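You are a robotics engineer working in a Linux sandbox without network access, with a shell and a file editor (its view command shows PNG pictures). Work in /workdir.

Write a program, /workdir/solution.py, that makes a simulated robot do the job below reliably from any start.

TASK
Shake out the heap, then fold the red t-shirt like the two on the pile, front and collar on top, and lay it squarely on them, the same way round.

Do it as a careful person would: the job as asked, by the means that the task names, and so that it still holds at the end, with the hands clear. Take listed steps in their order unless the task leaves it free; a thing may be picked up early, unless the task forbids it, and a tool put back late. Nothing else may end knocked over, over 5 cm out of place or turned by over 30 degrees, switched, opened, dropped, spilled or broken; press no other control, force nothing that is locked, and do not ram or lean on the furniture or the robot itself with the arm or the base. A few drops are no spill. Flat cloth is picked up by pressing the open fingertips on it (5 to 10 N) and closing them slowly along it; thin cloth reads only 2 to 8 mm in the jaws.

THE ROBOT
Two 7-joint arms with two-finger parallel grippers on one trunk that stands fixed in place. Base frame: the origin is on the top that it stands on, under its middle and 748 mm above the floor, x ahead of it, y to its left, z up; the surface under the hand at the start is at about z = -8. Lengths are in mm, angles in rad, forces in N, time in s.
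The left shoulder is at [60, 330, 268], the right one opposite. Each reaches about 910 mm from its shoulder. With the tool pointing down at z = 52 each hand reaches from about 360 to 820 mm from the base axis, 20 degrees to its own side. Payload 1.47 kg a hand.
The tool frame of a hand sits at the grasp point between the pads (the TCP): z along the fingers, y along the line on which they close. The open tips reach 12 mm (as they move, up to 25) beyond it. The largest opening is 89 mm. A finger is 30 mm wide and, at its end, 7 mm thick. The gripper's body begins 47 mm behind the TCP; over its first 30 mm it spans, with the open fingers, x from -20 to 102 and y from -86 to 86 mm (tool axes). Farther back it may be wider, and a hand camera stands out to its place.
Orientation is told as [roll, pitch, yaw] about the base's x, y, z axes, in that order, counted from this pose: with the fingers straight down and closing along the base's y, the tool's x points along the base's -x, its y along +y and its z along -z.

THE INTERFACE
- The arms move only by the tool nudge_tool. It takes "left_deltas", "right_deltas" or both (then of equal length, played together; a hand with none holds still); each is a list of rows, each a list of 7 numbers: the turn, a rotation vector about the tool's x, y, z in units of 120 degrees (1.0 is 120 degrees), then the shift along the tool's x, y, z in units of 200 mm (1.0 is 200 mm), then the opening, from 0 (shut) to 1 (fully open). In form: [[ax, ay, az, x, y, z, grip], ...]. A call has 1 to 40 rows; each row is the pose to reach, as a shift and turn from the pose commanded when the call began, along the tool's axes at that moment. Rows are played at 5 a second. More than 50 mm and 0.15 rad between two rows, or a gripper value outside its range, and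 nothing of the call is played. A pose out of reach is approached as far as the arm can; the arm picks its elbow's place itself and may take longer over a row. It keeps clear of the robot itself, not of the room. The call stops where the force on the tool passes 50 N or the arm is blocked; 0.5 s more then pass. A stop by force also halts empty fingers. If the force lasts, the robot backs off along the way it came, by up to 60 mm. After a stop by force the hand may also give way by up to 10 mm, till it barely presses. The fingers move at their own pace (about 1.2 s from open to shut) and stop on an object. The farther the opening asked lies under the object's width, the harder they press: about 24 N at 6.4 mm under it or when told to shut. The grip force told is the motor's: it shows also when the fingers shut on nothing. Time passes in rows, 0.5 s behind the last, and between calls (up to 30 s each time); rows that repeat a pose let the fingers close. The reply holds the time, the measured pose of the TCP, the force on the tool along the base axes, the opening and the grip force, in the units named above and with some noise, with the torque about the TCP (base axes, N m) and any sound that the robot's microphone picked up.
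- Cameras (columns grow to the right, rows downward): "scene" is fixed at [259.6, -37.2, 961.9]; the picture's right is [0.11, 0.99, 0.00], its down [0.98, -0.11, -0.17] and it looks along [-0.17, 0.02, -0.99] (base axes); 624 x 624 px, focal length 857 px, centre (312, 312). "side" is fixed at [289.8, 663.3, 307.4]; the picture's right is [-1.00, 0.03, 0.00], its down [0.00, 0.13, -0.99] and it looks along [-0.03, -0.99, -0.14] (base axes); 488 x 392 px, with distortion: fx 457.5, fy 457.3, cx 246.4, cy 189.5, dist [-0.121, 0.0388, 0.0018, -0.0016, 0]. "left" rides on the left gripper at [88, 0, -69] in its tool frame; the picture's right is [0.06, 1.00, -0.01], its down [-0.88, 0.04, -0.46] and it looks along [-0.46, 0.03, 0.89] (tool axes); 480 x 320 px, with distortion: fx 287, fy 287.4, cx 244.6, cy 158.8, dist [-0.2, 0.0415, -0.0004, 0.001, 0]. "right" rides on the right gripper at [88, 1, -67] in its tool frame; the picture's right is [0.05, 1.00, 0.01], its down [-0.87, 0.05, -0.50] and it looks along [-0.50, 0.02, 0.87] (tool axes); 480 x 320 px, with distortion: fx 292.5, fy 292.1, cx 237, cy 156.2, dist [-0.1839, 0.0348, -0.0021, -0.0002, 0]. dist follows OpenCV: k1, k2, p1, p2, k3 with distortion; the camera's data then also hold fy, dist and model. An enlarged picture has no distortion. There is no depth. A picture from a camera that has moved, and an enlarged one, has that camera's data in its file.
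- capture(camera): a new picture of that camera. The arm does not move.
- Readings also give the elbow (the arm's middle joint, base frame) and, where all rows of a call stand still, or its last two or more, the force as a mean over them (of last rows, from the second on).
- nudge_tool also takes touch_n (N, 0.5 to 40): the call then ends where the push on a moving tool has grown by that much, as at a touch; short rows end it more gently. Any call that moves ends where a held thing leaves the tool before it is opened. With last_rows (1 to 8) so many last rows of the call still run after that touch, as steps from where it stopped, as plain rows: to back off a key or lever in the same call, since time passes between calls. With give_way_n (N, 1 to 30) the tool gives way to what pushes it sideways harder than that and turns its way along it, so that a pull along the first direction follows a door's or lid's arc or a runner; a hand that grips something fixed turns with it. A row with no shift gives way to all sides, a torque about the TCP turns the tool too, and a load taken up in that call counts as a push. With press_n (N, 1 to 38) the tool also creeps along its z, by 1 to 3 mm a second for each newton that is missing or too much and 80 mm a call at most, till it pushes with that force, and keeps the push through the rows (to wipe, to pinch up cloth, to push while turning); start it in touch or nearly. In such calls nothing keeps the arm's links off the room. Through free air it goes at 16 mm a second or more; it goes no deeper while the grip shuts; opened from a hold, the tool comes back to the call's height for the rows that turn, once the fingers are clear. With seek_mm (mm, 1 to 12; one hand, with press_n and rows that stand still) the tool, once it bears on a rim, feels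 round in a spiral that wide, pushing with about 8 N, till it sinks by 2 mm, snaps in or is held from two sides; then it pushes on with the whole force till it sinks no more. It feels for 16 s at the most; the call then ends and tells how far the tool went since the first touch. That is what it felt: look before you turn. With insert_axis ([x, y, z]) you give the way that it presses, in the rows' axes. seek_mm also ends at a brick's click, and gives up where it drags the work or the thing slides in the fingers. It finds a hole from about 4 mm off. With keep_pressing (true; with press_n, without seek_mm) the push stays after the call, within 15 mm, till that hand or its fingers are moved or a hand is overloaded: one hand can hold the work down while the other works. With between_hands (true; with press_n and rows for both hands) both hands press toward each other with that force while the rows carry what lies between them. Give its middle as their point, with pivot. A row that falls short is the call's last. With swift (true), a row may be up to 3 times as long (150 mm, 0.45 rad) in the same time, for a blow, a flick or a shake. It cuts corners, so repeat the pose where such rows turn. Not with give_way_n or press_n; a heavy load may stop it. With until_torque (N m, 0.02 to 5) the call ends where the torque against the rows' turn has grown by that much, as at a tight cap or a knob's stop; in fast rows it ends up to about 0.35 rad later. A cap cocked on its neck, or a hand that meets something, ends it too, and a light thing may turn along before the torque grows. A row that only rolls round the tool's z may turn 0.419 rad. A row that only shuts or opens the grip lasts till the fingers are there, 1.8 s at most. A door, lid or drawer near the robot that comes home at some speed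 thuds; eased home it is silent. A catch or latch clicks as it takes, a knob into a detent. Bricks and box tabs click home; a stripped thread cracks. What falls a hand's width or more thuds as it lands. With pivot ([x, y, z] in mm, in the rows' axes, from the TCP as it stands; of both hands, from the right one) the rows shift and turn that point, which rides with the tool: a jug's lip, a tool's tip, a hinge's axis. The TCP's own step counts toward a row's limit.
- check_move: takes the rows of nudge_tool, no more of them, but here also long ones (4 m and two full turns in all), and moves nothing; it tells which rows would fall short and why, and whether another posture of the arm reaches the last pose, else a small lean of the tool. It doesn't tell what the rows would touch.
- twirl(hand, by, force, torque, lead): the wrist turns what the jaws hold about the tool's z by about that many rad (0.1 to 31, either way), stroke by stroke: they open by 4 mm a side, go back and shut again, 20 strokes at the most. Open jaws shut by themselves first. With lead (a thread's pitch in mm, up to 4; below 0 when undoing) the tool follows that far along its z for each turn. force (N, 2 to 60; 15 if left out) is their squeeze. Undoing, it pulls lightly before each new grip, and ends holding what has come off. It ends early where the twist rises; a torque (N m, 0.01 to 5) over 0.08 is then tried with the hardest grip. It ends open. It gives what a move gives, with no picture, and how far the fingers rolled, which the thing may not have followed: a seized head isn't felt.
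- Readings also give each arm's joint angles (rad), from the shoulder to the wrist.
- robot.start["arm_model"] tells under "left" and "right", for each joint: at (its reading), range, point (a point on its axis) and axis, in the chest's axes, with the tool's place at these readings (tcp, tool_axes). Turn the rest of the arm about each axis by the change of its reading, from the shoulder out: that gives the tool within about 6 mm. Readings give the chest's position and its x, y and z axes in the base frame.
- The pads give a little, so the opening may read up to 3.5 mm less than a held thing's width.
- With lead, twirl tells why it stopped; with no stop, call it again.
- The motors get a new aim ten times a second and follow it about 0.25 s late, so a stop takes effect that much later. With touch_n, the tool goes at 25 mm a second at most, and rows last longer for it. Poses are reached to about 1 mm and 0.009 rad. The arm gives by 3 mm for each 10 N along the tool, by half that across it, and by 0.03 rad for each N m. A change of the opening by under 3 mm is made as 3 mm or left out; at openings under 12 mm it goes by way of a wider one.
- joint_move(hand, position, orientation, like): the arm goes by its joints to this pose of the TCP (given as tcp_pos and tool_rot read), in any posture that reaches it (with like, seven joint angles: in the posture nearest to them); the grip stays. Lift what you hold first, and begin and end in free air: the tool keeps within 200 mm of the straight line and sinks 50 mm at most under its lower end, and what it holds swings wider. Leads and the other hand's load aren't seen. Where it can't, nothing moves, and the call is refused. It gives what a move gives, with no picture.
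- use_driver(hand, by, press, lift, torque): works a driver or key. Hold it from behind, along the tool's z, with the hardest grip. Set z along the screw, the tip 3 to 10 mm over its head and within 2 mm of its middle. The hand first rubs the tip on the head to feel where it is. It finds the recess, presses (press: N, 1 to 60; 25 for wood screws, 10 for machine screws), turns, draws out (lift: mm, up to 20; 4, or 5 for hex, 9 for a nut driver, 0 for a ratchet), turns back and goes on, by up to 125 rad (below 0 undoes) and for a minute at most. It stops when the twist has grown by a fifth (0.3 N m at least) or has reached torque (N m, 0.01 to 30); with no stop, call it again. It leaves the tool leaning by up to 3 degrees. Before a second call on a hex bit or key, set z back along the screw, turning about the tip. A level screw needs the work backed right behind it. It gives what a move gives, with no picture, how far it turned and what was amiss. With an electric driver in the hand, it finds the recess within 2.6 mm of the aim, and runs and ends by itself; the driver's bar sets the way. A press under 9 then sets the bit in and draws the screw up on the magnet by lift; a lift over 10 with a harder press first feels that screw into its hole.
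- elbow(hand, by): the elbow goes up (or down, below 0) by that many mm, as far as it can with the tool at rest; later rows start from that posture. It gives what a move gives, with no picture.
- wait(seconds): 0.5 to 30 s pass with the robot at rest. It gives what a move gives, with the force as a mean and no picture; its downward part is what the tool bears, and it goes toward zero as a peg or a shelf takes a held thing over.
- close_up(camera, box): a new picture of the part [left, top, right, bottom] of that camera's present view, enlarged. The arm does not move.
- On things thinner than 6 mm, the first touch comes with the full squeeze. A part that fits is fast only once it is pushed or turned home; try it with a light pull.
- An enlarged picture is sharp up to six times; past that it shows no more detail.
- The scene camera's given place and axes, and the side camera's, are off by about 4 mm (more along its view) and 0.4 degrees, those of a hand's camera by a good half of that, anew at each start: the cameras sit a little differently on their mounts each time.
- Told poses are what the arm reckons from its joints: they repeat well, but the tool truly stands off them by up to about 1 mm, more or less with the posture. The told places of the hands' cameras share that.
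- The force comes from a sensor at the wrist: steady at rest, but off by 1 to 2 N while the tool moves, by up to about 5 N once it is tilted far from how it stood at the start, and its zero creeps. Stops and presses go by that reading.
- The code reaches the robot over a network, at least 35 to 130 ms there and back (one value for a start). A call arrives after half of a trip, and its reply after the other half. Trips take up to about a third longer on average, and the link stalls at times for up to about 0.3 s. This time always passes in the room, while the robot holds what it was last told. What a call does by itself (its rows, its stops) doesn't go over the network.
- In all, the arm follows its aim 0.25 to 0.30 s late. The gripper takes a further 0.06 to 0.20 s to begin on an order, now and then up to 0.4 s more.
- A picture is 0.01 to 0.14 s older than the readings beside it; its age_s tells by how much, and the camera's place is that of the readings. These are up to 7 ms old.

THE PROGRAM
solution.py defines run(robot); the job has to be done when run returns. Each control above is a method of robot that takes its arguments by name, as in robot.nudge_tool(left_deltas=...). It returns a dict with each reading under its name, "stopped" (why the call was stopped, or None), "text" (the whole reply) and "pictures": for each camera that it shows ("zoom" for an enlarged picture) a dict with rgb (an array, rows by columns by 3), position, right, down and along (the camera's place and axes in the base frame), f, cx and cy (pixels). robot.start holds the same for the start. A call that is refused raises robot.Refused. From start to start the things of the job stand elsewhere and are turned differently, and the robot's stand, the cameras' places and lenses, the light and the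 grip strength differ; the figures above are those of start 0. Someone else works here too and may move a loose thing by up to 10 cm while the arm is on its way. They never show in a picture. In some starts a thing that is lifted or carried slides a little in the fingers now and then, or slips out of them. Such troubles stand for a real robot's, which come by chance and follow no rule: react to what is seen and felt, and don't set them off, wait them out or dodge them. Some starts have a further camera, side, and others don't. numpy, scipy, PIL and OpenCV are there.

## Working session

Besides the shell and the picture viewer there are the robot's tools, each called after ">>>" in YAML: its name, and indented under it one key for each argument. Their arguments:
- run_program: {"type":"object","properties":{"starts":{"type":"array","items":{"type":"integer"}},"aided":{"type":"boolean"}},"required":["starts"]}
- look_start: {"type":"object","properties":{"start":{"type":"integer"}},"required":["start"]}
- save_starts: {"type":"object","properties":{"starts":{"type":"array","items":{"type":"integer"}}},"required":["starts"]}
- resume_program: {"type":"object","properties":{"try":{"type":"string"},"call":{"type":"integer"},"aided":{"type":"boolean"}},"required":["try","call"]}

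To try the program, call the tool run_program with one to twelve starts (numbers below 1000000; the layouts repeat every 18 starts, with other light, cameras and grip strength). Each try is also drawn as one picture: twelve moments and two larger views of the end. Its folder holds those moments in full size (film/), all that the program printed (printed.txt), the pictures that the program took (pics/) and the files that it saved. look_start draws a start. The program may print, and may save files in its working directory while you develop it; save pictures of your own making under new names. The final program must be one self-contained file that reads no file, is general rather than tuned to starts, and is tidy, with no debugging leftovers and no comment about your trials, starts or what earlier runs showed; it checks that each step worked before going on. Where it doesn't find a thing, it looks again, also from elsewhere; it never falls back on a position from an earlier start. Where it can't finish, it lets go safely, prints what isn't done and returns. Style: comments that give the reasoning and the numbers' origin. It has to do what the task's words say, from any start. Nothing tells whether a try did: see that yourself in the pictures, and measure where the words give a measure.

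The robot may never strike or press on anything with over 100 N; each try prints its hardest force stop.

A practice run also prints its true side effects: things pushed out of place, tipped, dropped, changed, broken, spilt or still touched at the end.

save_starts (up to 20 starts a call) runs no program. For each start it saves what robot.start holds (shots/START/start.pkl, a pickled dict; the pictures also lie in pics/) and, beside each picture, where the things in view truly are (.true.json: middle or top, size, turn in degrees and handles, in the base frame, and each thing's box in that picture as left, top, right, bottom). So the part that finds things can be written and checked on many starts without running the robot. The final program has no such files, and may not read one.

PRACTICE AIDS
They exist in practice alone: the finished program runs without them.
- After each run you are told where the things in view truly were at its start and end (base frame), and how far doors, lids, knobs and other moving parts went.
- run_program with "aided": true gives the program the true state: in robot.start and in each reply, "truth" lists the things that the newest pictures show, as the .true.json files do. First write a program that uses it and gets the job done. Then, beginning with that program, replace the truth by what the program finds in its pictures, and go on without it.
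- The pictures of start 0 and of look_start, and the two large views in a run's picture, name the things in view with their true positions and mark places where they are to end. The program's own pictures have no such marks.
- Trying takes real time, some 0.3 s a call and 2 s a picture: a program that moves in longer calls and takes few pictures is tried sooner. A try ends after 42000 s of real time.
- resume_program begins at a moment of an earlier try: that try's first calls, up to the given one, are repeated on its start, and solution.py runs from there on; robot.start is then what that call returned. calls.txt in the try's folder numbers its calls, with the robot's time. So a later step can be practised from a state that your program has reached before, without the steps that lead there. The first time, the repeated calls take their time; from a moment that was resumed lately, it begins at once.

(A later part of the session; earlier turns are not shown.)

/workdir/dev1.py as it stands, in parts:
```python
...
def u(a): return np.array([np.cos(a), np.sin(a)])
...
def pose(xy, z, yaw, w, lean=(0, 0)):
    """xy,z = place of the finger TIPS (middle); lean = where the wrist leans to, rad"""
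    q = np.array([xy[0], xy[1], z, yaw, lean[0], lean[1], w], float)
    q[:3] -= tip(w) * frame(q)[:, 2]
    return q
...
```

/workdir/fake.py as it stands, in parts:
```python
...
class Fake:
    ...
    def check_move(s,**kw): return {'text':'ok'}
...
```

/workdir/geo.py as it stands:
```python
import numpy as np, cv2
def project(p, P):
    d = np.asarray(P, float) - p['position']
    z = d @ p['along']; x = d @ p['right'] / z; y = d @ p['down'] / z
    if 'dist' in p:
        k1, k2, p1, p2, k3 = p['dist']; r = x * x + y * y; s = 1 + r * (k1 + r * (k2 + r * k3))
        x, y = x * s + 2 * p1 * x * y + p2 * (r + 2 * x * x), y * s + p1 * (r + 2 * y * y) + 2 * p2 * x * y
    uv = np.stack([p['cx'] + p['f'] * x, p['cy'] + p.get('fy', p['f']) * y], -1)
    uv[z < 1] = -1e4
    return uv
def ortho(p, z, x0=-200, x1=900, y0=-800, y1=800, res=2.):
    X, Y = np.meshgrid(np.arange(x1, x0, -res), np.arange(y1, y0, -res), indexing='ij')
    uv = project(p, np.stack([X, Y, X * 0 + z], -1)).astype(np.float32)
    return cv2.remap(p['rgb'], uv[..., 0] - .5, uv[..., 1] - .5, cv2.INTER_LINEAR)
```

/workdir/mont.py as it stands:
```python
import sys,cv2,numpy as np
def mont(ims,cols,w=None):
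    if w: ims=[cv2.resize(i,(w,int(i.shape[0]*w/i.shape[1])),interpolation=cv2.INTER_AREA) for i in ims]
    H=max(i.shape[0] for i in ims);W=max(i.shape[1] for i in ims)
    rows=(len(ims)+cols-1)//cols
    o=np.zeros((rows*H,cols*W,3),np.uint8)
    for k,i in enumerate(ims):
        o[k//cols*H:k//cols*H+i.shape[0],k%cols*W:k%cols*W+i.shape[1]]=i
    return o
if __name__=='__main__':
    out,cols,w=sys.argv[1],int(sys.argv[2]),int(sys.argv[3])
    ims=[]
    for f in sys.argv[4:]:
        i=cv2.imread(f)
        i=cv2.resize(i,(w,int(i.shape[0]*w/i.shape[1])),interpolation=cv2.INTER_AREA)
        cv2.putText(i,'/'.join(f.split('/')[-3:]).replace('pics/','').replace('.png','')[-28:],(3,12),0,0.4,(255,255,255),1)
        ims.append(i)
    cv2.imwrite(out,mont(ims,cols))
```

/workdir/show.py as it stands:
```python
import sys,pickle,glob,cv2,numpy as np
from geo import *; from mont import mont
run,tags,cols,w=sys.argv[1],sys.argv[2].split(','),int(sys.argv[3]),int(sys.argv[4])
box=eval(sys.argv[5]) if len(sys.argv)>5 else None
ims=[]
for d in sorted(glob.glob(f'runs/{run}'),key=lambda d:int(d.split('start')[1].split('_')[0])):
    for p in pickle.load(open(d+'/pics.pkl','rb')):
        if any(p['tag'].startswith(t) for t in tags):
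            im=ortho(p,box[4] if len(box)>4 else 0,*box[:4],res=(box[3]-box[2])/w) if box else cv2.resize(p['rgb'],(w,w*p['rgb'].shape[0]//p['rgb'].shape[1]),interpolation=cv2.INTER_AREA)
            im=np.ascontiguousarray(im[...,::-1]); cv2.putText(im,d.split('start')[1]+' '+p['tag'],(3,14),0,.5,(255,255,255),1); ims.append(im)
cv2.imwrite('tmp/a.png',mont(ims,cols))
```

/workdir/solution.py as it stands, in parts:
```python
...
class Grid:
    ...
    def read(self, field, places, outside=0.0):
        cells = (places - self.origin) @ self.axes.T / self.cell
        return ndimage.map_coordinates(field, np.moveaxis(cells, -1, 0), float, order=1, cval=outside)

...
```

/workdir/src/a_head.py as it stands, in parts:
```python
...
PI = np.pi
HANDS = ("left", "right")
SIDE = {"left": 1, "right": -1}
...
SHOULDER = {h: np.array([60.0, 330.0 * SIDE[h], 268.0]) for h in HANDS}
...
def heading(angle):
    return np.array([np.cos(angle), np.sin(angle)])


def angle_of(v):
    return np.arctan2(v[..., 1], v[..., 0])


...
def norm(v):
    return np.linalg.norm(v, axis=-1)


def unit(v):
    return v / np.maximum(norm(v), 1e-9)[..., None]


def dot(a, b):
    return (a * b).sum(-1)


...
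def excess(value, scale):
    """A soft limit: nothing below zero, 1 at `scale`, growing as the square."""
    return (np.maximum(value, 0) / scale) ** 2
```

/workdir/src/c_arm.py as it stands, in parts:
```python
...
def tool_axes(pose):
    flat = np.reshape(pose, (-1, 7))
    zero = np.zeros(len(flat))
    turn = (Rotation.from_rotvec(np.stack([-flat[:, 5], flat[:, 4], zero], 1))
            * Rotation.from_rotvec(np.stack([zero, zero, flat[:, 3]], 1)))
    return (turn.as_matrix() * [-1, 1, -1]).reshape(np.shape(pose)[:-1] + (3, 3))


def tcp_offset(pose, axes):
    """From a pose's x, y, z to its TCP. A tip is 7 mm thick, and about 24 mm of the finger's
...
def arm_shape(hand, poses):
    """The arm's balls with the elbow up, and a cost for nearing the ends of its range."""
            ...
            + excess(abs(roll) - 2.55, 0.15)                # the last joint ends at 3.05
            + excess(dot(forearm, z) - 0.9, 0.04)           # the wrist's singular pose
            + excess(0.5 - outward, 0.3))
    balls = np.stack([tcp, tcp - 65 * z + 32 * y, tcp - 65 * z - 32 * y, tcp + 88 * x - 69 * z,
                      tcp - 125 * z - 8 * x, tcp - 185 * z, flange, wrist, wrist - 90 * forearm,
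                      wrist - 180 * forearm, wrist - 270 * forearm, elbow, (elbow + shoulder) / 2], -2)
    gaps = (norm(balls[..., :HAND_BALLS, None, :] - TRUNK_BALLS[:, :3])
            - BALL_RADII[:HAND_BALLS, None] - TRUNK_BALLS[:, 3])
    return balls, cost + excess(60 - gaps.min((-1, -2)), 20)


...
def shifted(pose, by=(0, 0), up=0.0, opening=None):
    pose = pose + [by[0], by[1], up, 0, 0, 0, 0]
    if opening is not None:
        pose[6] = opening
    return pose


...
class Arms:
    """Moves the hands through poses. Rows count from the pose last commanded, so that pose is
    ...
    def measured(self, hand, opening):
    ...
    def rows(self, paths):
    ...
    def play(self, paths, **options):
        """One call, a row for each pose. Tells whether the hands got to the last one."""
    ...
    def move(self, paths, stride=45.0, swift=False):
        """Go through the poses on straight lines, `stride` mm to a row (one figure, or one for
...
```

View /workdir/tmp/a.png

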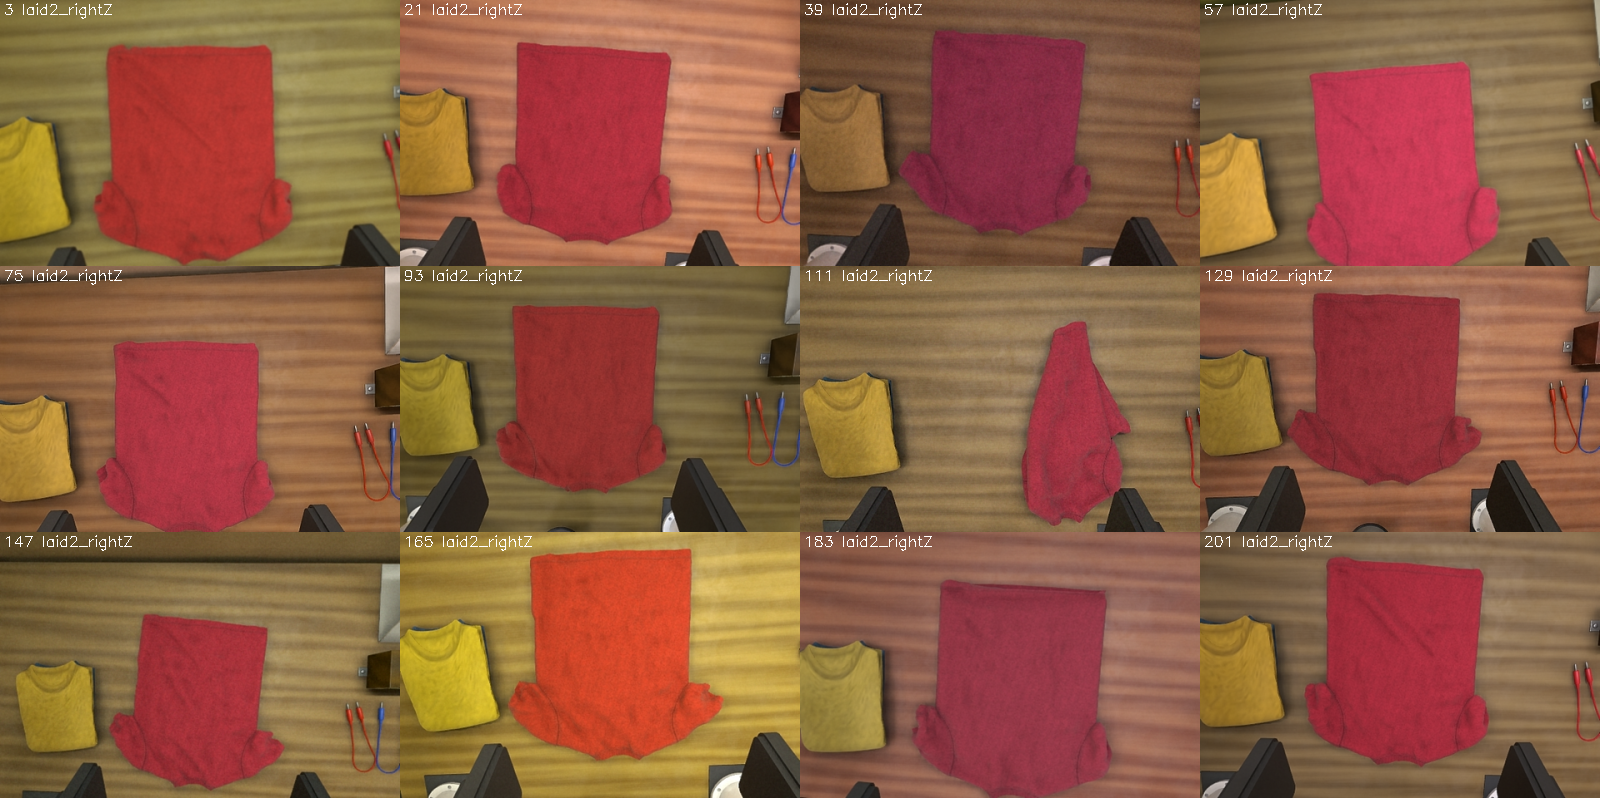

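```bash
cd /workdir && python3 show.py '009_*' sides_rightZ,half_rightZ 6 260 '[130,640,-230,110,3]'
```

```text
(no output)
```

View /workdir/tmp/a.png

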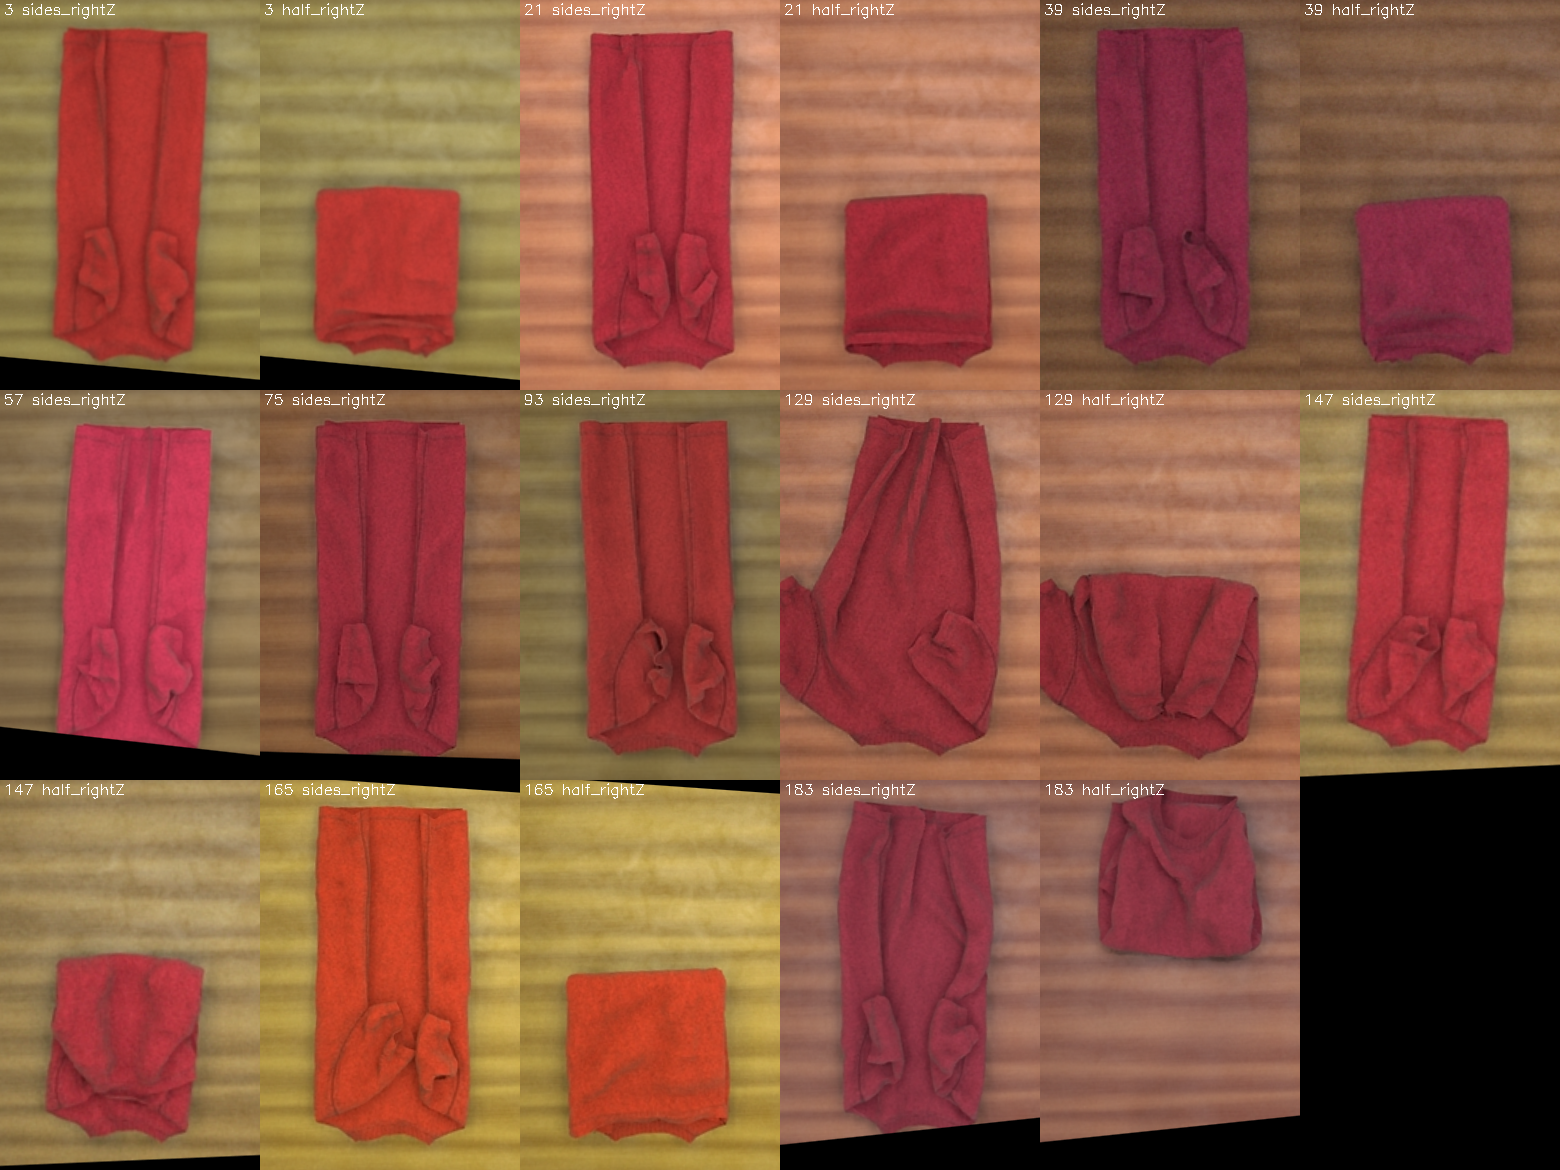

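```bash
cd /workdir && python3 show.py '009_*' final_leftZ 5 320 '[190,540,110,460,42]' && cp tmp/a.png tmp/b.png && python3 - <<'E'
import pickle,glob,cv2,numpy as np
from mont import mont
ims=[]
for d in sorted(glob.glob('runs/009*'),key=lambda d:int(d.split('start')[1].split('_')[0])):
    for p in pickle.load(open(d+'/pics.pkl','rb')):
        if p['tag'].startswith('hang') and 'side' in p['tag']:
            im=cv2.resize(p['rgb'],(400,320))[...,::-1].copy(); cv2.putText(im,d.split('start')[1],(3,14),0,.5,(255,255,255),1); ims.append(im)
a=mont(ims,4); b=cv2.imread('tmp/b.png')
cv2.imwrite('tmp/a.png',np.vstack([b,a]))
E
```

```text
(no output)
```

View /workdir/tmp/a.png

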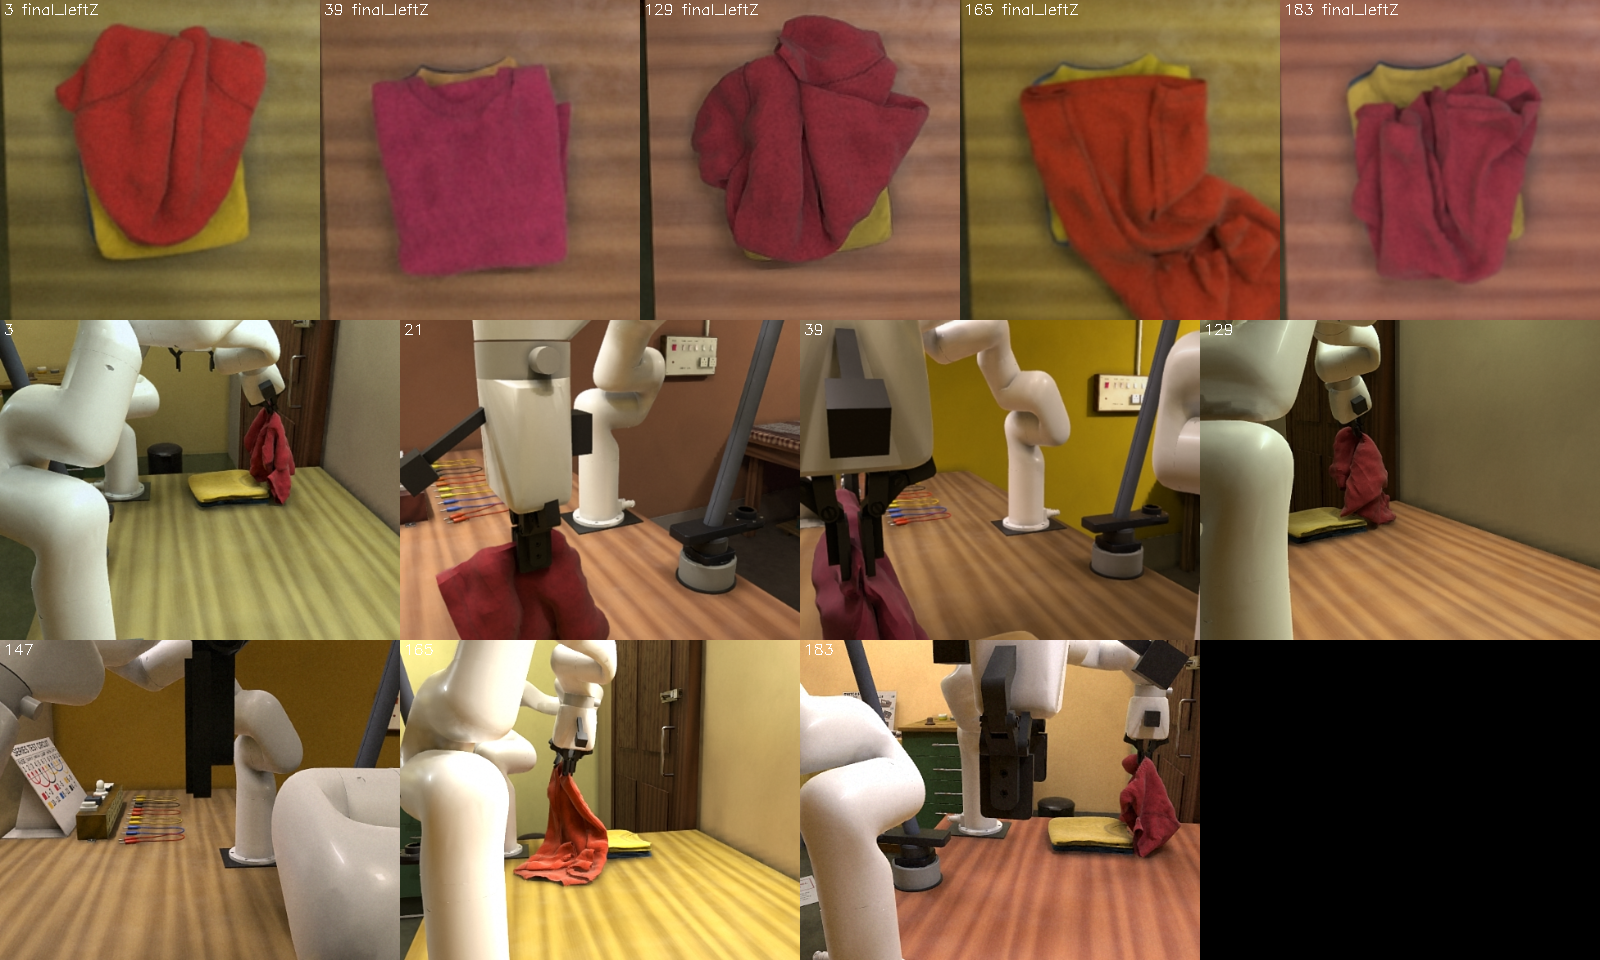

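```bash
cd /workdir
python3 - <<'E'
import json,glob,numpy as np
for n in range(18):
    T={}
    for f in glob.glob(f'shots/{n}/pics/*.true.json'):
        j=json.load(open(f)); j=j if isinstance(j,list) else j.get('things',j)
        for t in j: T[t['name']]=t
    if n==0: print(list(T)); print([t for k,t in T.items() if 'yellow' in k and 'shirt' in k])
    y=[t for k,t in T.items() if ('yellow' in k and 'shirt' in k) or 'pile' in k]
    r=T.get('red t-shirt',{})
    print(n,[{k:v for k,v in t.items() if k in('middle','top','turn','turn_deg','neck','size')} for t in y],r.get('middle'))
E
grep -h "short" runs/009_start{21,147,57,75,93,201}/log.txt | cut -c1-420 | head -30
```

```text
['red t-shirt', 'red banana plug', 'red patch lead', 'blue banana plug', 'folded yellow t-shirt', 'folded blue t-shirt']
[{'name': 'folded yellow t-shirt', 'centre': [295.0, 369.0, 22.0], 'corners': [[178.0, 306.0, 23.0], [298.0, 234.0, 23.0], [421.0, 397.0, 28.0], [262.0, 492.0, 30.0]], 'top_z': 33.0, 'box': [384, -24, 501, 69]}]
0 [{}] None
1 [{}] None
2 [{}] None
3 [{}] None
4 [{}] None
5 [{}] None
6 [{}] None
7 [{}] None
8 [{}] None
9 [{}] None
10 [{}] None
11 [{}] None
12 [{}] None
13 [{}] None
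14 [{}] None
15 [] None
16 [{}] None
17 [{}] None
[1672s t=132.2] release<lay  | r [358 368  68] F[-0.1, 0.5, 0.5] w47.3 el[173 -55 288] j7 1.0 right hand out of reach, approached as far as the arm can: row 4 (row 4: the arm is stretched; short by 30.0 mm and 0.0 rad)
[1680s t=133.1] release<lay  | r [357 369  69] F[-0.1, 0.1, -0.1] w47.3 el[178 -57 279] j7 1.0 right hand out of reach, approached as far as the arm can: row 1 (row 1: the arm is stretched; short by 32.0 mm and 0.0 rad)
[1689s t=134.2] release<lay  | r [357 368  70] F[-0.1, 0.2, -0.1] w47.3 el[177 -57 280] j7 1.0 right hand out of reach, approached as far as the arm can: row 1 (row 1: the arm is stretched; short by 63.0 mm and 0.0 rad)
[1499s t=122.0] release<lay  | r [244 277  67] F[0.1, 0.9, -0.2] w72.4 el[ 210 -135  435] j7 0.1 right hand out of reach, approached as far as the arm can: row 5 (row 5: the arm would meet the other arm; short by 19.0 mm and 0.0 rad)
[1511s t=122.8] release<lay  | r [244 277  67] F[0.0, 0.5, 0.2] w72.4 el[ 210 -135  435] j7 0.1 right hand out of reach, approached as far as the arm can: row 1 (row 1: the arm would meet the other arm; short by 20.0 mm and 0.0 rad)
[1521s t=123.6] release<lay  | r [244 277  67] F[0.2, 0.4, 0.1] w72.4 el[ 210 -135  435] j7 0.1 right hand out of reach, approached as far as the arm can: row 1 (row 1: the arm would meet the other arm; short by 53.0 mm and 0.0 rad)
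[1394s t=106.1] release<fold  | l [618  -6  73] F[0.3, 0.4, -0.1] w40.0 el[322 192 292] j7 1.9 | r [ 622 -159   81] F[-0.2, -0.1, 0.1] w39.6 el[ 297 -376  442] j7 1.9 left hand out of reach, approached as far as the arm can: row 5 (row 5: the arm is stretched; short by 9.0 mm and 0.0 rad)
[1402s t=107.1] release<fold  | l [618  -5  84] F[-0.1, 0.2, 0.2] w40.0 el[321 190 299] j7 1.9 | r [ 624 -159  122] F[0.0, -0.2, 0.1] w39.6 el[ 286 -374  456] j7 1.9 left hand out of reach, approached as far as the arm can: row 1 (row 1: the arm is stretched; short by 37.0 mm and 0.0 rad)
[1404s t=109.5] release<fold  | l [616  -5  95] F[-0.2, 0.1, 0.1] w40.0 el[317 185 307] j7 1.8 | r [ 624 -158  163] F[-0.1, -0.2, 0.3] w39.6 el[ 280 -371  464] j7 1.9 left hand out of reach, approached as far as the arm can: row 1 (row 1: the arm is stretched; short by 66.0 mm and 0.0 rad)
[1197s t=97.3] pinch<fold  | l [243 247 253] F[0.2, 0.5, -0.1] w64.0 el[-154  164  392] j7 2.1 | r [ 242 -332  271] F[0.5, -0.1, -0.2] w63.2 el[ 77 -33 270] j7 1.4 right hand out of reach, approached as far as the arm can: row 3 (row 3: the arm would meet the robot's body; short by 43.0 mm and 0.175 rad)
[1109s t=95.3] pinch<fold  | l [238 237 255] F[0.0, 0.1, 0.7] w54.8 el[103  40 216] j7 1.3 | r [ 224 -249  222] F[0.2, 0.1, 0.4] w54.8 el[-192 -290  422] j7 2.2 left hand out of reach, approached as far as the arm can: row 4 (row 4: the arm would meet the robot's body; short by 85.0 mm and 0.297 rad)
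[1063s t=96.0] pinch<fold  | l [575 -59 162] F[0.1, 0.7, -0.5] w43.9 el[283 133 261] j7 -2.3 | r [ 291 -471  341] F[0.2, 0.0, 0.6] w88.8 el[-115 -387  502] j7 -0.1 left hand out of reach, approached as far as the arm can: row 1 (row 1: joint 4 at its end (1 is at the shoulder); short by 26.0 mm and 0.175 rad)
```

```bash
cd /workdir && python3 - <<'E'
import json,glob,numpy as np,pickle
L={}
for n in range(18):
    T={}
    for f in glob.glob(f'shots/{n}/pics/*.true.json'):
        j=json.load(open(f)); j=j if isinstance(j,list) else j.get('things',j)
        for t in j: T[t['name']]=t
    try:
        o=pickle.load(open(f'runs/006_start{n}/out.pkl','rb')); tt=o['truth']
        if isinstance(tt,dict): T.update(tt)
        else: T.update({t['name']:t for t in tt})
    except Exception as e: pass
    y=T.get('folded yellow t-shirt'); r=T.get('red t-shirt',{})
    if not y: print(n,'none'); continue
    c=np.array(y['corners'])[:,:2]; u=c[2]+c[3]-c[0]-c[1]
    print(n,'pile',y['centre'],'dir',round(np.degrees(np.arctan2(u[1],u[0]))),c.astype(int).tolist(),'heap',r.get('centre'))
E
python3 - <<'E'
import pickle,numpy as np
s=pickle.load(open('/workdir/shots/0/start.pkl','rb'))
np.set_printoptions(precision=3,suppress=True)
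for h in ('left','right'):
    m=s['arm_model'][h]; print(h, m if not isinstance(m,dict) else {k:v for k,v in m.items()})
E
```

```text
0 pile [295.0, 369.0, 22.0] dir 59 [[178, 306], [298, 234], [421, 397], [262, 492]] heap [292.0, -71.0, 24.0]
1 pile [368.0, -347.0, 30.0] dir -175 [[487, -406], [476, -267], [272, -261], [287, -446]] heap [157.0, 69.0, 32.0]
2 pile [318.0, 461.0, 22.0] dir 9 [[194, 510], [216, 372], [420, 382], [391, 566]] heap [357.0, 120.0, 24.0]
3 pile [371.0, 284.0, 27.0] dir 8 [[248, 337], [267, 198], [471, 204], [446, 388]] heap [327.0, -50.0, 29.0]
4 pile [354.0, 171.0, 20.0] dir 8 [[232, 223], [250, 85], [454, 90], [429, 274]] heap [355.0, -35.0, 22.0]
5 pile [419.0, 327.0, 29.0] dir 58 [[285, 326], [446, 200], [543, 359], [358, 444]] heap [367.0, 34.0, 31.0]
6 pile [263.0, 139.0, 26.0] dir -2 [[196, 255], [167, 53], [353, 47], [335, 251]] heap [376.0, -197.0, 27.0]
7 pile [294.0, 311.0, 27.0] dir 4 [[175, 371], [185, 232], [389, 224], [376, 410]] heap [328.0, -42.0, 29.0]
8 pile [286.0, -213.0, 22.0] dir -97 [[409, -157], [210, -110], [187, -294], [391, -295]] heap [196.0, 151.0, 24.0]
9 pile [177.0, -125.0, 27.0] dir -171 [[266, -226], [255, -22], [71, -52], [128, -248]] heap [286.0, 184.0, 29.0]
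10 pile [156.0, 158.0, 26.0] dir 93 [[45, 82], [249, 69], [240, 255], [39, 221]] heap [178.0, -176.0, 28.0]
11 pile [269.0, 92.0, 25.0] dir 85 [[148, 31], [348, -9], [365, 176], [161, 170]] heap [363.0, -182.0, 27.0]
12 pile [376.0, 313.0, 23.0] dir 38 [[244, 298], [328, 187], [503, 292], [390, 440]] heap [386.0, -13.0, 25.0]
13 pile [148.0, 537.0, 25.0] dir 77 [[20, 493], [213, 426], [255, 607], [52, 629]] heap [290.0, 210.0, 27.0]
14 pile [317.0, 232.0, 20.0] dir 41 [[187, 210], [277, 105], [444, 218], [324, 359]] heap [337.0, 6.0, 22.0]
15 none
16 pile [382.0, 202.0, 30.0] dir 17 [[254, 235], [293, 101], [494, 138], [441, 316]] heap [324.0, -171.0, 32.0]
17 pile [341.0, 252.0, 22.0] dir 26 [[226, 323], [296, 131], [463, 213], [351, 384]] heap [269.0, -62.0, 24.0]
left {'at': [0.38275, -0.03613, 0.07697, 1.91951, 0.00227, 1.25681, -2.68414], 'range': [[-3.05433, 3.05433], [-2.02458, 2.05949], [-3.05433, 3.05433], [-0.05236, 3.15905], [-3.05433, 3.05433], [-1.65806, 3.10669], [-3.05433, 3.05433]], 'point': [[60.0, 330.0, 0.0], [60.0, 330.0, 0.0], [50.2, 334.0, 292.8], [97.2, 310.7, 294.7], [410.7, 155.6, 263.1], [410.7, 155.6, 263.1], [478.9, 121.9, 166.2]], 'axis': [[0.0, 0.0, -1.0], [0.3734, 0.9277, 0.0], [0.0336, -0.0135, -0.9993], [0.4436, 0.8962, 0.0028], [-0.8532, 0.4213, 0.3076], [0.443, 0.8965, 0.0006], [-0.0015, 0.0001, 1.0]], 'slides': [False, False, False, False, False, False, False], 'tcp': [479.2, 121.9, 16.4], 'tool_axes': [[-1.0, 0.0014, -0.0015], [0.0014, 1.0, -0.0001], [0.0015, -0.0001, -1.0]]}
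right {'at': [1.49191, -0.71454, -0.95923, 2.082, -0.56653, 1.52943, -2.44556], 'range': [[-3.05433, 3.05433], [-2.02458, 2.05949], [-3.05433, 3.05433], [-0.05236, 3.15905], [-3.05433, 3.05433], [-1.65806, 3.10669], [-3.05433, 3.05433]], 'point': [[60.0, -330.0, 0.0], [60.0, -330.0, 0.0], [44.9, -521.4, 221.4], [89.5, -502.1, 241.1], [380.9, -312.9, 292.2], [380.9, -312.9, 292.2], [439.2, -264.2, 195.2]], 'axis': [[0.0, 0.0, 1.0], [-0.9969, 0.0788, 0.0], [-0.0516, -0.6532, 0.7555], [-0.5237, 0.6618, 0.5364], [0.7669, 0.6405, -0.0415], [-0.641, 0.7675, 0.0003], [-0.0002, 0.0001, -1.0]], 'slides': [False, False, False, False, False, False, False], 'tcp': [439.2, -264.2, 45.4], 'tool_axes': [[-1.0, 0.0002, 0.0002], [0.0002, 1.0, 0.0001], [-0.0002, 0.0001, -1.0]]}
```

```bash
cd /workdir && grep -v "^\[.*look" runs/009_start39/log.txt | cut -c1-330 | tail -32; python3 - <<'E'
import pickle
for n in (39,165,3):
    P=pickle.load(open(f'/workdir/runs/009_start{n}/pics.pkl','rb'))
    for p in (P[2],P[-1]):
        t=p['truth']; print(n,t['folded yellow t-shirt']['corners'],t['folded yellow t-shirt']['top_z'],t['red t-shirt'].get('lies_open'),t['red t-shirt'].get('top_z'))
print(t['red t-shirt'])
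E
```

```text
[963s t=78.9] fold  | l [584 -19  28] F[-0.4, -0.2, 0.9] w2.3 el[268 161 397] j7 -2.4 | r [250 -52  30] F[0.7, -0.6, 1.1] w2.9 el[  97 -290  561] j7 -0.4
[999s t=81.0] release<fold  | l [584 -74 154] F[0.0, 0.1, 0.2] w40.3 el[275 133 327] j7 -2.4 | r [ 250 -107  159] F[0.5, -0.2, 0.9] w40.0 el[ -58 -377  537] j7 0.1
   pic 4 sides_right look {'own_corners': [[597.0, -13.0, 10.0], [591.0, -101.0, 10.0], [281.0, -122.0, 20.0], [289.0, -15.0, 24.0]], 'neck': [180.0, -60.0, 0.0], 'lies_open': 0.56, 'top_z': 37.0}
   pic 5 sides_rightZ look {'own_corners': [[597.0, -13.0, 10.0], [591.0, -101.0, 10.0], [281.0, -122.0, 20.0], [289.0, -15.0, 24.0]], 'neck': [180.0, -60.0, 0.0], 'lies_open': 0.56, 'top_z': 37.0}
strip [603.91 -58.65] [-1.   -0.03] 193.70634920634922 440.5 False
plan [np.float64(12.6), np.float64(22.3), np.float64(26.4), np.float64(37.2), np.float64(48.9), np.float64(71.9), np.float64(72.8), np.float64(146.4)] {'right': [[594.65, -128.98, -1.3, 1.6, 0.0, -0.15, 36.0], [222.34, -140.84, 10.7, 1.6, 0.15, -0.02, 0.0]], 'left': [[591.19, 10.98, -1.3, 4.74, -0.0, 0.15, 36.0], [216.88, -0.94,
[1011s t=89.1] pinch<fold  | l [290 469 342] F[-0.1, -0.3, 0.2] w88.4 el[ -8 175 513] j7 1.9 | r [ 289 -470  343] F[0.6, 0.6, -0.2] w88.7 el[ -62 -236  523] j7 1.9
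[1013s t=92.1] pinch<fold  | l [591  15 154] F[-0.2, -0.1, 0.1] w36.0 el[284 336 464] j7 2.4 | r [ 594 -133  155] F[0.6, 0.1, 0.1] w36.5 el[ 224 -331  517] j7 1.9
   check can<pinch<fold every row is in reach
[1022s t=93.6] pinch<fold  | l [590  14  28] F[0.0, -0.4, 1.2] w36.0 el[317 330 418] j7 2.5 | r [ 594 -134   29] F[-0.1, 0.0, 0.9] w36.5 el[ 273 -329  476] j7 2.0
[1087s t=96.6] pinch<fold  | l [577  12  28] F[-1.2, -0.1, 8.0] w4.1 el[312 331 427] j7 2.5 | r [ 581 -132   27] F[1.0, -0.2, 5.7] w3.5 el[ 267 -328  482] j7 2.0
 None
[1192s t=101.2] fold  | l [220   0  37] F[0.6, -0.3, 4.9] w4.1 el[167 296 544] j7 2.8 | r [ 225 -140   35] F[0.9, 0.3, 3.3] w3.5 el[   3 -296  558] j7 1.9
[1230s t=104.3] release<fold  | l [165  -3 157] F[0.2, -0.1, 0.1] w40.0 el[-57 298 540] j7 2.3 | r [ 170 -142  157] F[0.6, -0.5, 0.2] w39.7 el[-152 -366  474] j7 2.0
   pic 6 half_right look {'own_corners': [[174.0, -25.0, 0.0], [186.0, -110.0, 5.0], [274.0, -114.0, 7.0], [288.0, -18.0, 19.0]], 'neck': [181.0, -60.0, 0.0], 'lies_open': 0.28, 'top_z': 37.0}
   pic 7 half_rightZ look {'own_corners': [[174.0, -25.0, 0.0], [186.0, -110.0, 5.0], [274.0, -114.0, 7.0], [288.0, -18.0, 19.0]], 'neck': [181.0, -60.0, 0.0], 'lies_open': 0.28, 'top_z': 37.0}
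packet [281.14 -66.78] 200.0 194.0
plan [np.float64(13.0), np.float64(16.4), np.float64(22.1), np.float64(35.0), np.float64(92.3), np.float64(110.6), np.float64(122.3), np.float64(148.9)] {'left': [[362.81, 7.86, 1.7, 4.74, -0.0, 0.0, 47.0], [289.65, 353.86, 44.0, 4.78, -0.04, 0.42, 0.0]], 'right': [[372.39, -135.91, 1.7, 1.6, 0.01, -0.3, 47.0], [304.68, 210.65, 
[1237s t=110.9] pinch<lay  | l [291 470 342] F[-0.3, -0.4, 0.1] w88.7 el[-77 264 524] j7 2.5 | r [ 288 -471  339] F[0.5, -0.1, -0.1] w88.7 el[ -77 -261  523] j7 2.1
[1239s t=113.5] pinch<lay  | l [364   9 153] F[-0.1, -0.3, 0.0] w46.4 el[ 99 292 561] j7 2.4 | r [ 371 -142  155] F[0.1, -0.4, 0.5] w46.7 el[   9 -322  561] j7 1.6
   check can<pinch<lay every row is in reach
[1254s t=115.1] pinch<lay  | l [363   8  30] F[-0.1, 0.6, 4.9] w46.7 el[192 276 530] j7 2.7 | r [ 372 -143   31] F[0.2, 0.2, 1.8] w47.3 el[ 123 -302  558] j7 1.3
[1325s t=118.1] pinch<lay  | l [344   7  31] F[1.9, -0.6, 6.4] w7.2 el[179 275 535] j7 2.7 | r [ 354 -143   31] F[1.2, -0.6, 5.9] w7.5 el[ 109 -302  560] j7 1.3
 None
[1392s t=121.0] lay  | l [243   6 269] F[0.3, -0.4, -0.1] w7.2 el[-59 299 539] j7 2.2 | r [ 260 -142  271] F[0.4, 0.4, 0.2] w7.5 el[ -91 -352  523] j7 1.9
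[1463s t=124.1] lay  | l [482 367 246] F[0.0, -0.7, 0.3] w7.2 el[ 66 318 565] j7 1.5 | r [497 215 246] F[0.6, 0.2, 0.5] w7.5 el[ 234 -210  478] j7 2.4
   pic 8 hang165_side lay {'own_corners': [[458.0, 368.0, 42.0], [473.0, 256.0, 58.0], [496.0, 264.0, 125.0], [470.0, 354.0, 134.0]], 'neck': [467.0, 312.0, 39.0], 'lies_open': 0.1, 'top_z': 250.0}
   pic 9 hang165_left lay {'own_corners': [[457.0, 368.0, 43.0], [471.0, 256.0, 59.0], [495.0, 264.0, 125.0], [469.0, 353.0, 135.0]], 'neck': [467.0, 312.0, 39.0], 'lies_open': 0.09, 'top_z': 251.0}
[1542s t=126.7] lay  | l [289 364  72] F[0.7, -2.2, 0.5] w7.2 el[-10 316 557] j7 0.8 | r [307 210  70] F[0.5, 1.8, 1.6] w7.5 el[ 203 -165  470] j7 2.7
[1583s t=128.7] release<lay  | l [216 358 190] F[-0.2, 0.2, 0.1] w47.3 el[-140  216  457] j7 1.0 | r [236 204 192] F[0.7, 0.3, 0.1] w47.6 el[ 154 -204  521] j7 2.8
   pic 10 final_left look {'own_corners': [[439.0, 367.0, 51.0], [432.0, 226.0, 52.0], [383.0, 254.0, 53.0], [376.0, 349.0, 46.0]], 'neck': [453.0, 303.0, 42.0], 'lies_open': 0.28, 'top_z': 72.0}
   pic 11 final_leftZ look {'own_corners': [[439.0, 367.0, 51.0], [432.0, 226.0, 52.0], [383.0, 254.0, 53.0], [376.0, 349.0, 46.0]], 'neck': [453.0, 303.0, 42.0], 'lies_open': 0.28, 'top_z': 72.0}
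39 [[248.0, 337.0, 28.0], [267.0, 198.0, 27.0], [471.0, 204.0, 33.0], [446.0, 388.0, 34.0]] 37.0 0.93 31.0
39 [[246.0, 336.0, 23.0], [265.0, 199.0, 21.0], [471.0, 204.0, 33.0], [446.0, 388.0, 34.0]] 37.0 0.28 72.0
165 [[248.0, 337.0, 28.0], [267.0, 198.0, 27.0], [471.0, 204.0, 33.0], [446.0, 388.0, 34.0]] 37.0 0.93 27.0
165 [[268.0, 345.0, 27.0], [293.0, 190.0, 17.0], [472.0, 203.0, 31.0], [448.0, 388.0, 34.0]] 38.0 0.48 76.0
3 [[248.0, 337.0, 28.0], [267.0, 198.0, 27.0], [471.0, 204.0, 33.0], [446.0, 388.0, 34.0]] 37.0 0.91 29.0
3 [[248.0, 337.0, 28.0], [267.0, 198.0, 27.0], [466.0, 202.0, 29.0], [445.0, 388.0, 33.0]] 37.0 0.27 92.0
{'name': 'red t-shirt', 'centre': [405.0, 286.0, 52.0], 'corners': [[278.0, 262.0, 39.0], [489.0, 172.0, 15.0], [514.0, 334.0, 41.0], [331.0, 355.0, 46.0]], 'top_z': 92.0, 'own_corners': [[469.0, 338.0, 44.0], [446.0, 268.0, 38.0], [478.0, 192.0, 9.0], [478.0, 330.0, 41.0]], 'lies_open': 0.27, 'neck': [464.0, 303.0, 38.0]}
```

```bash
cd /workdir
python3 - <<'E'
import re
s=open('/workdir/src/c_arm.py').read()
s=s.replace('''    return balls, cost + excess(60 - gaps.min((-1, -2)), 20)
''','''    hinge = np.cross([0, 0, 1], unit((wrist - shoulder) * [1, 1, 0]))
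    bend = np.cross(step, z)
    slope = lambda v: np.arctan2(dot(v, np.cross(hinge, [0, 0, 1])), v[..., 2])
    upper = slope(elbow - shoulder) - 0.177
    joints = np.stack([-SIDE[hand] * angle_of(wrist - shoulder), upper, 0 * upper, slope(forearm) - upper,
                       -SIDE[hand] * np.arctan2(dot(np.cross(hinge, bend), forearm), dot(hinge, bend)),
                       np.arccos(dot(forearm, z)), SIDE[hand] * roll], -1)
    arm_shape.joints = joints
    return balls, cost + excess(60 - gaps.min((-1, -2)), 20)
''')
open('/workdir/tmp/c_cal.py','w').write(s)
E
cat > e6.py <<'E'
import pickle, time
def run(robot):
    rng = np.random.default_rng(int(robot.start['left_tcp_pos'][0] * 10)); A = Arms(robot); out = []; t0 = time.time()
    def jm(h, pose):
        arm_shape(h, pose[None]); q = arm_shape.joints[0]; ax = tool_axes(pose); t = A.reading['t']; q0 = A.reading[h + '_joint angles']
        try: A.reading = robot.joint_move(hand=h, position=(pose[:3] + tcp_offset(pose, ax)).tolist(), orientation=Rotation.from_matrix(ax * [-1, 1, -1]).as_euler('xyz').tolist(), like=q.tolist())
        except robot.Refused as e:
            out.append(('ref', h, pose, q, str(e))); return False
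        A.pose[h] = A.measured(h, A.pose[h][6])
        out.append(('jm', h, pose, q, q0, A.reading[h + '_joint angles'], A.reading['t'] - t, A.reading['stopped'])); return not A.reading['stopped']
    def park(h): return np.array([260, 560 * SIDE[h], 380, PI + .8 * SIDE[h], 0, 0, 40.])
    def go(kind, paths):
        before = {h: A.reading[h + '_joint angles'] for h in HANDS}
        c = robot.check_move(**A.rows(paths))['text']; A.play(paths)
        out.append((kind, paths, before, {h: A.reading[h + '_joint angles'] for h in HANDS}, [x for x in A.reading['text'].split('\n') if 'short' in x], A.reading['stopped'], c))
    A.move({h: [shifted(A.pose[h], opening=40.)] for h in HANDS})
    for h in HANDS: jm(h, park(h))
    for i in range(110):
        h = 'left'; jm(h, park(h))
        if i % 3: c = SHOULDER[h][:2]; az = rng.uniform(-.3, 1.3)
        else: c = np.zeros(2); az = rng.uniform(.1, .7)
        z = rng.choice([60, 150, 240]) + (i % 3 == 0) * 30; lean = rng.uniform(0, 1.1) * heading(az + rng.uniform(-1, 1))
        p = np.array([*(c + 290 * heading(az)), z, 0, *lean, 40]); p[3] = angle_of(p[:3] - SHOULDER[h]) + PI + rng.uniform(-2.2, 2.2)
        if jm(h, shifted(p, up=30)): go('body', {h: [shifted(A.pose[h], -heading(az) * k * 12, -30) for k in range(1, 23)]})
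    for i in range(110):
        for h in HANDS: jm(h, park(h))
        c = np.array([rng.uniform(230, 430), rng.uniform(-50, 300)]); v = heading(PI / 2 + rng.uniform(-.5, 1.2)); P = {}
        for h in HANDS:
            lean = rng.uniform(0, .6) * heading(rng.uniform(0, 6.3)) + (h == 'right') * np.array([0, -max(0, c[1]) / 400])
            p = np.array([*(c + v * 150 * SIDE[h]), 200, 0, *lean, 40]); p[3] = angle_of(p[:3] - SHOULDER[h]) + PI + rng.uniform(-2.4, 2.4); P[h] = p
        if all(jm(h, P[h]) for h in HANDS): go('arms', {h: [shifted(A.pose[h], -v * SIDE[h] * k * 8) for k in range(1, 19)] for h in HANDS})
    pickle.dump((robot.start['arm_model'], out), open('out.pkl', 'wb')); print(len(out), time.time() - t0, A.reading['t'])
E
cat src/a_head.py tmp/c_cal.py e6.py > solution.py; python3 - <<'E'
import sys,pickle; sys.path.insert(0,'/workdir')
from solution import *
s=pickle.load(open('/workdir/shots/0/start.pkl','rb'))
class R: start=s
A=Arms(R)
for h in HANDS:
    arm_shape(h,A.pose[h][None]); print(arm_shape.joints.round(2),s[h+'_joint angles'])
E
```

```text
[[ 0.46 -0.04 -0.    1.92 -0.    1.26 -2.68]] [0.382, -0.037, 0.077, 1.92, 0.002, 1.257, -2.684]
[[ 0.17 -0.32 -0.    2.12 -0.    1.34 -2.97]] [1.492, -0.714, -0.96, 2.082, -0.567, 1.529, -2.445]
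```

>>> run_program:
  starts: [6]
  aided: true

```text
start 6: the program ran to its end; ended at 1229 s after 800 calls; force stops 3, the hardest at 62 N; side effects: none; picture: runs/010_start6/film.png
truly, at the start (base frame, mm): red t-shirt middle [376.0, -197.0, 27.0], its own corners (two of the hem, then the upper outer ends) [[300.0, -175.0, -3.0], [371.0, -192.0, -3.0], [390.0, -307.0, -3.0], [349.0, -107.0, -3.0]], the middle of its top edge [447.0, -247.0, 1.0], 21% lying open; folded yellow t-shirt middle [263.0, 139.0, 26.0]; folded blue t-shirt middle [269.0, 133.0, 6.0]; red banana plug middle [383.0, -487.0, 2.0], turned -104.0 degrees; red patch lead middle [293.0, -496.0, -2.0]; red banana plug middle [397.0, -528.0, 1.0], turned -96.0 degrees
truly, at the end (base frame, mm): red t-shirt middle [376.0, -197.0, 27.0], its own corners (two of the hem, then the upper outer ends) [[300.0, -175.0, -3.0], [371.0, -192.0, -3.0], [390.0, -307.0, -3.0], [349.0, -107.0, -3.0]], the middle of its top edge [447.0, -247.0, 1.0], 21% lying open; folded yellow t-shirt middle [263.0, 139.0, 26.0]; folded blue t-shirt middle [269.0, 133.0, 6.0]
truly, parts that move: door bolt slides from 0 (shut) to 40 (open) mm: 0 at the start, 0 to 0 on the way, 0 at the end
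680 1103.2237102985382 1207.1
```

```bash
cd /workdir && cat > fk.py <<'E'
import numpy as np
from scipy.spatial.transform import Rotation
def fk(m,q):
    P=np.array(m['point']+[m['tcp']])+[0,0,268]; A=np.array(m['axis']); A/=np.linalg.norm(A,axis=1)[:,None]; T=np.array(m['tool_axes'])
    for i in range(7):
        R=Rotation.from_rotvec(A[i]*(q[i]-m['at'][i])).as_matrix()
        P[i+1:]=(P[i+1:]-P[i])@R.T+P[i]; A[i+1:]=A[i+1:]@R.T; T=T@R.T
    return P,A,T
E
python3 - <<'E'
import pickle,numpy as np,re,collections
np.set_printoptions(precision=2,suppress=True,linewidth=200)
M,out=pickle.load(open('/workdir/runs/010_start6/out.pkl','rb'))
print(collections.Counter(o[0] for o in out))
print(collections.Counter(re.sub(r'[\d.]+','#',o[4])[:150] for o in out if o[0]=='ref'))
J=[o for o in out if o[0]=='jm']
e=np.array([abs(o[3]-o[5]).max() for o in J]); print('like err pct',np.percentile(e,[50,75,90,97,100]))
d=np.array([[abs(np.array(o[4])-o[5]).max(),o[6]] for o in J]); print(np.polyfit(*d.T,1),d[:12].T, np.percentile(d[:,1],[50,90,100]))
print([o[7] for o in J if o[7]])
for k in ('body','arms'):
    print(k,collections.Counter((re.sub(r'[\d.]+','#',' '.join(o[4]).split('(')[-1])[:70],(o[5] or '')[:40], 'short' in o[6]) for o in out if o[0]==k))
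print([o[6] for o in out if o[0]=='arms'][3][:900])
E
```

```text
Counter({'ref': 307, 'jm': 254, 'body': 110, 'arms': 9})
Counter({'it found no way there; nothing moved': 307})
like err pct [0.01 0.02 0.06 0.08 0.15]
[1.03 1.17] [[2.25 2.5  0.   1.69 1.47 0.24 0.75 1.41 1.38 1.14 1.39 1.2 ]
 [3.3  3.6  0.9  2.6  3.3  1.1  2.4  3.2  2.4  2.2  2.6  2.1 ]] [2.7 3.5 4.3]
[]
body Counter({("row #: the arm would meet the robot's body; short by # mm and # rad)", '', True): 77, ('', '', False): 27, ('# is at the shoulder); short by # mm and # rad)', '', True): 6})
arms Counter({('', '', False): 3, ('', 'stopped in row 18 (left hand): the force', False): 2, ('', 'stopped in row 18 (left hand): the arm w', False): 1, ('', 'stopped in row 16 (right hand): the forc', False): 1, ('', 'stopped in row 13 (left hand): the arm w', False): 1, ('', 'stopped in row 15 (left hand): the arm w', False): 1})
every row is in reach
```

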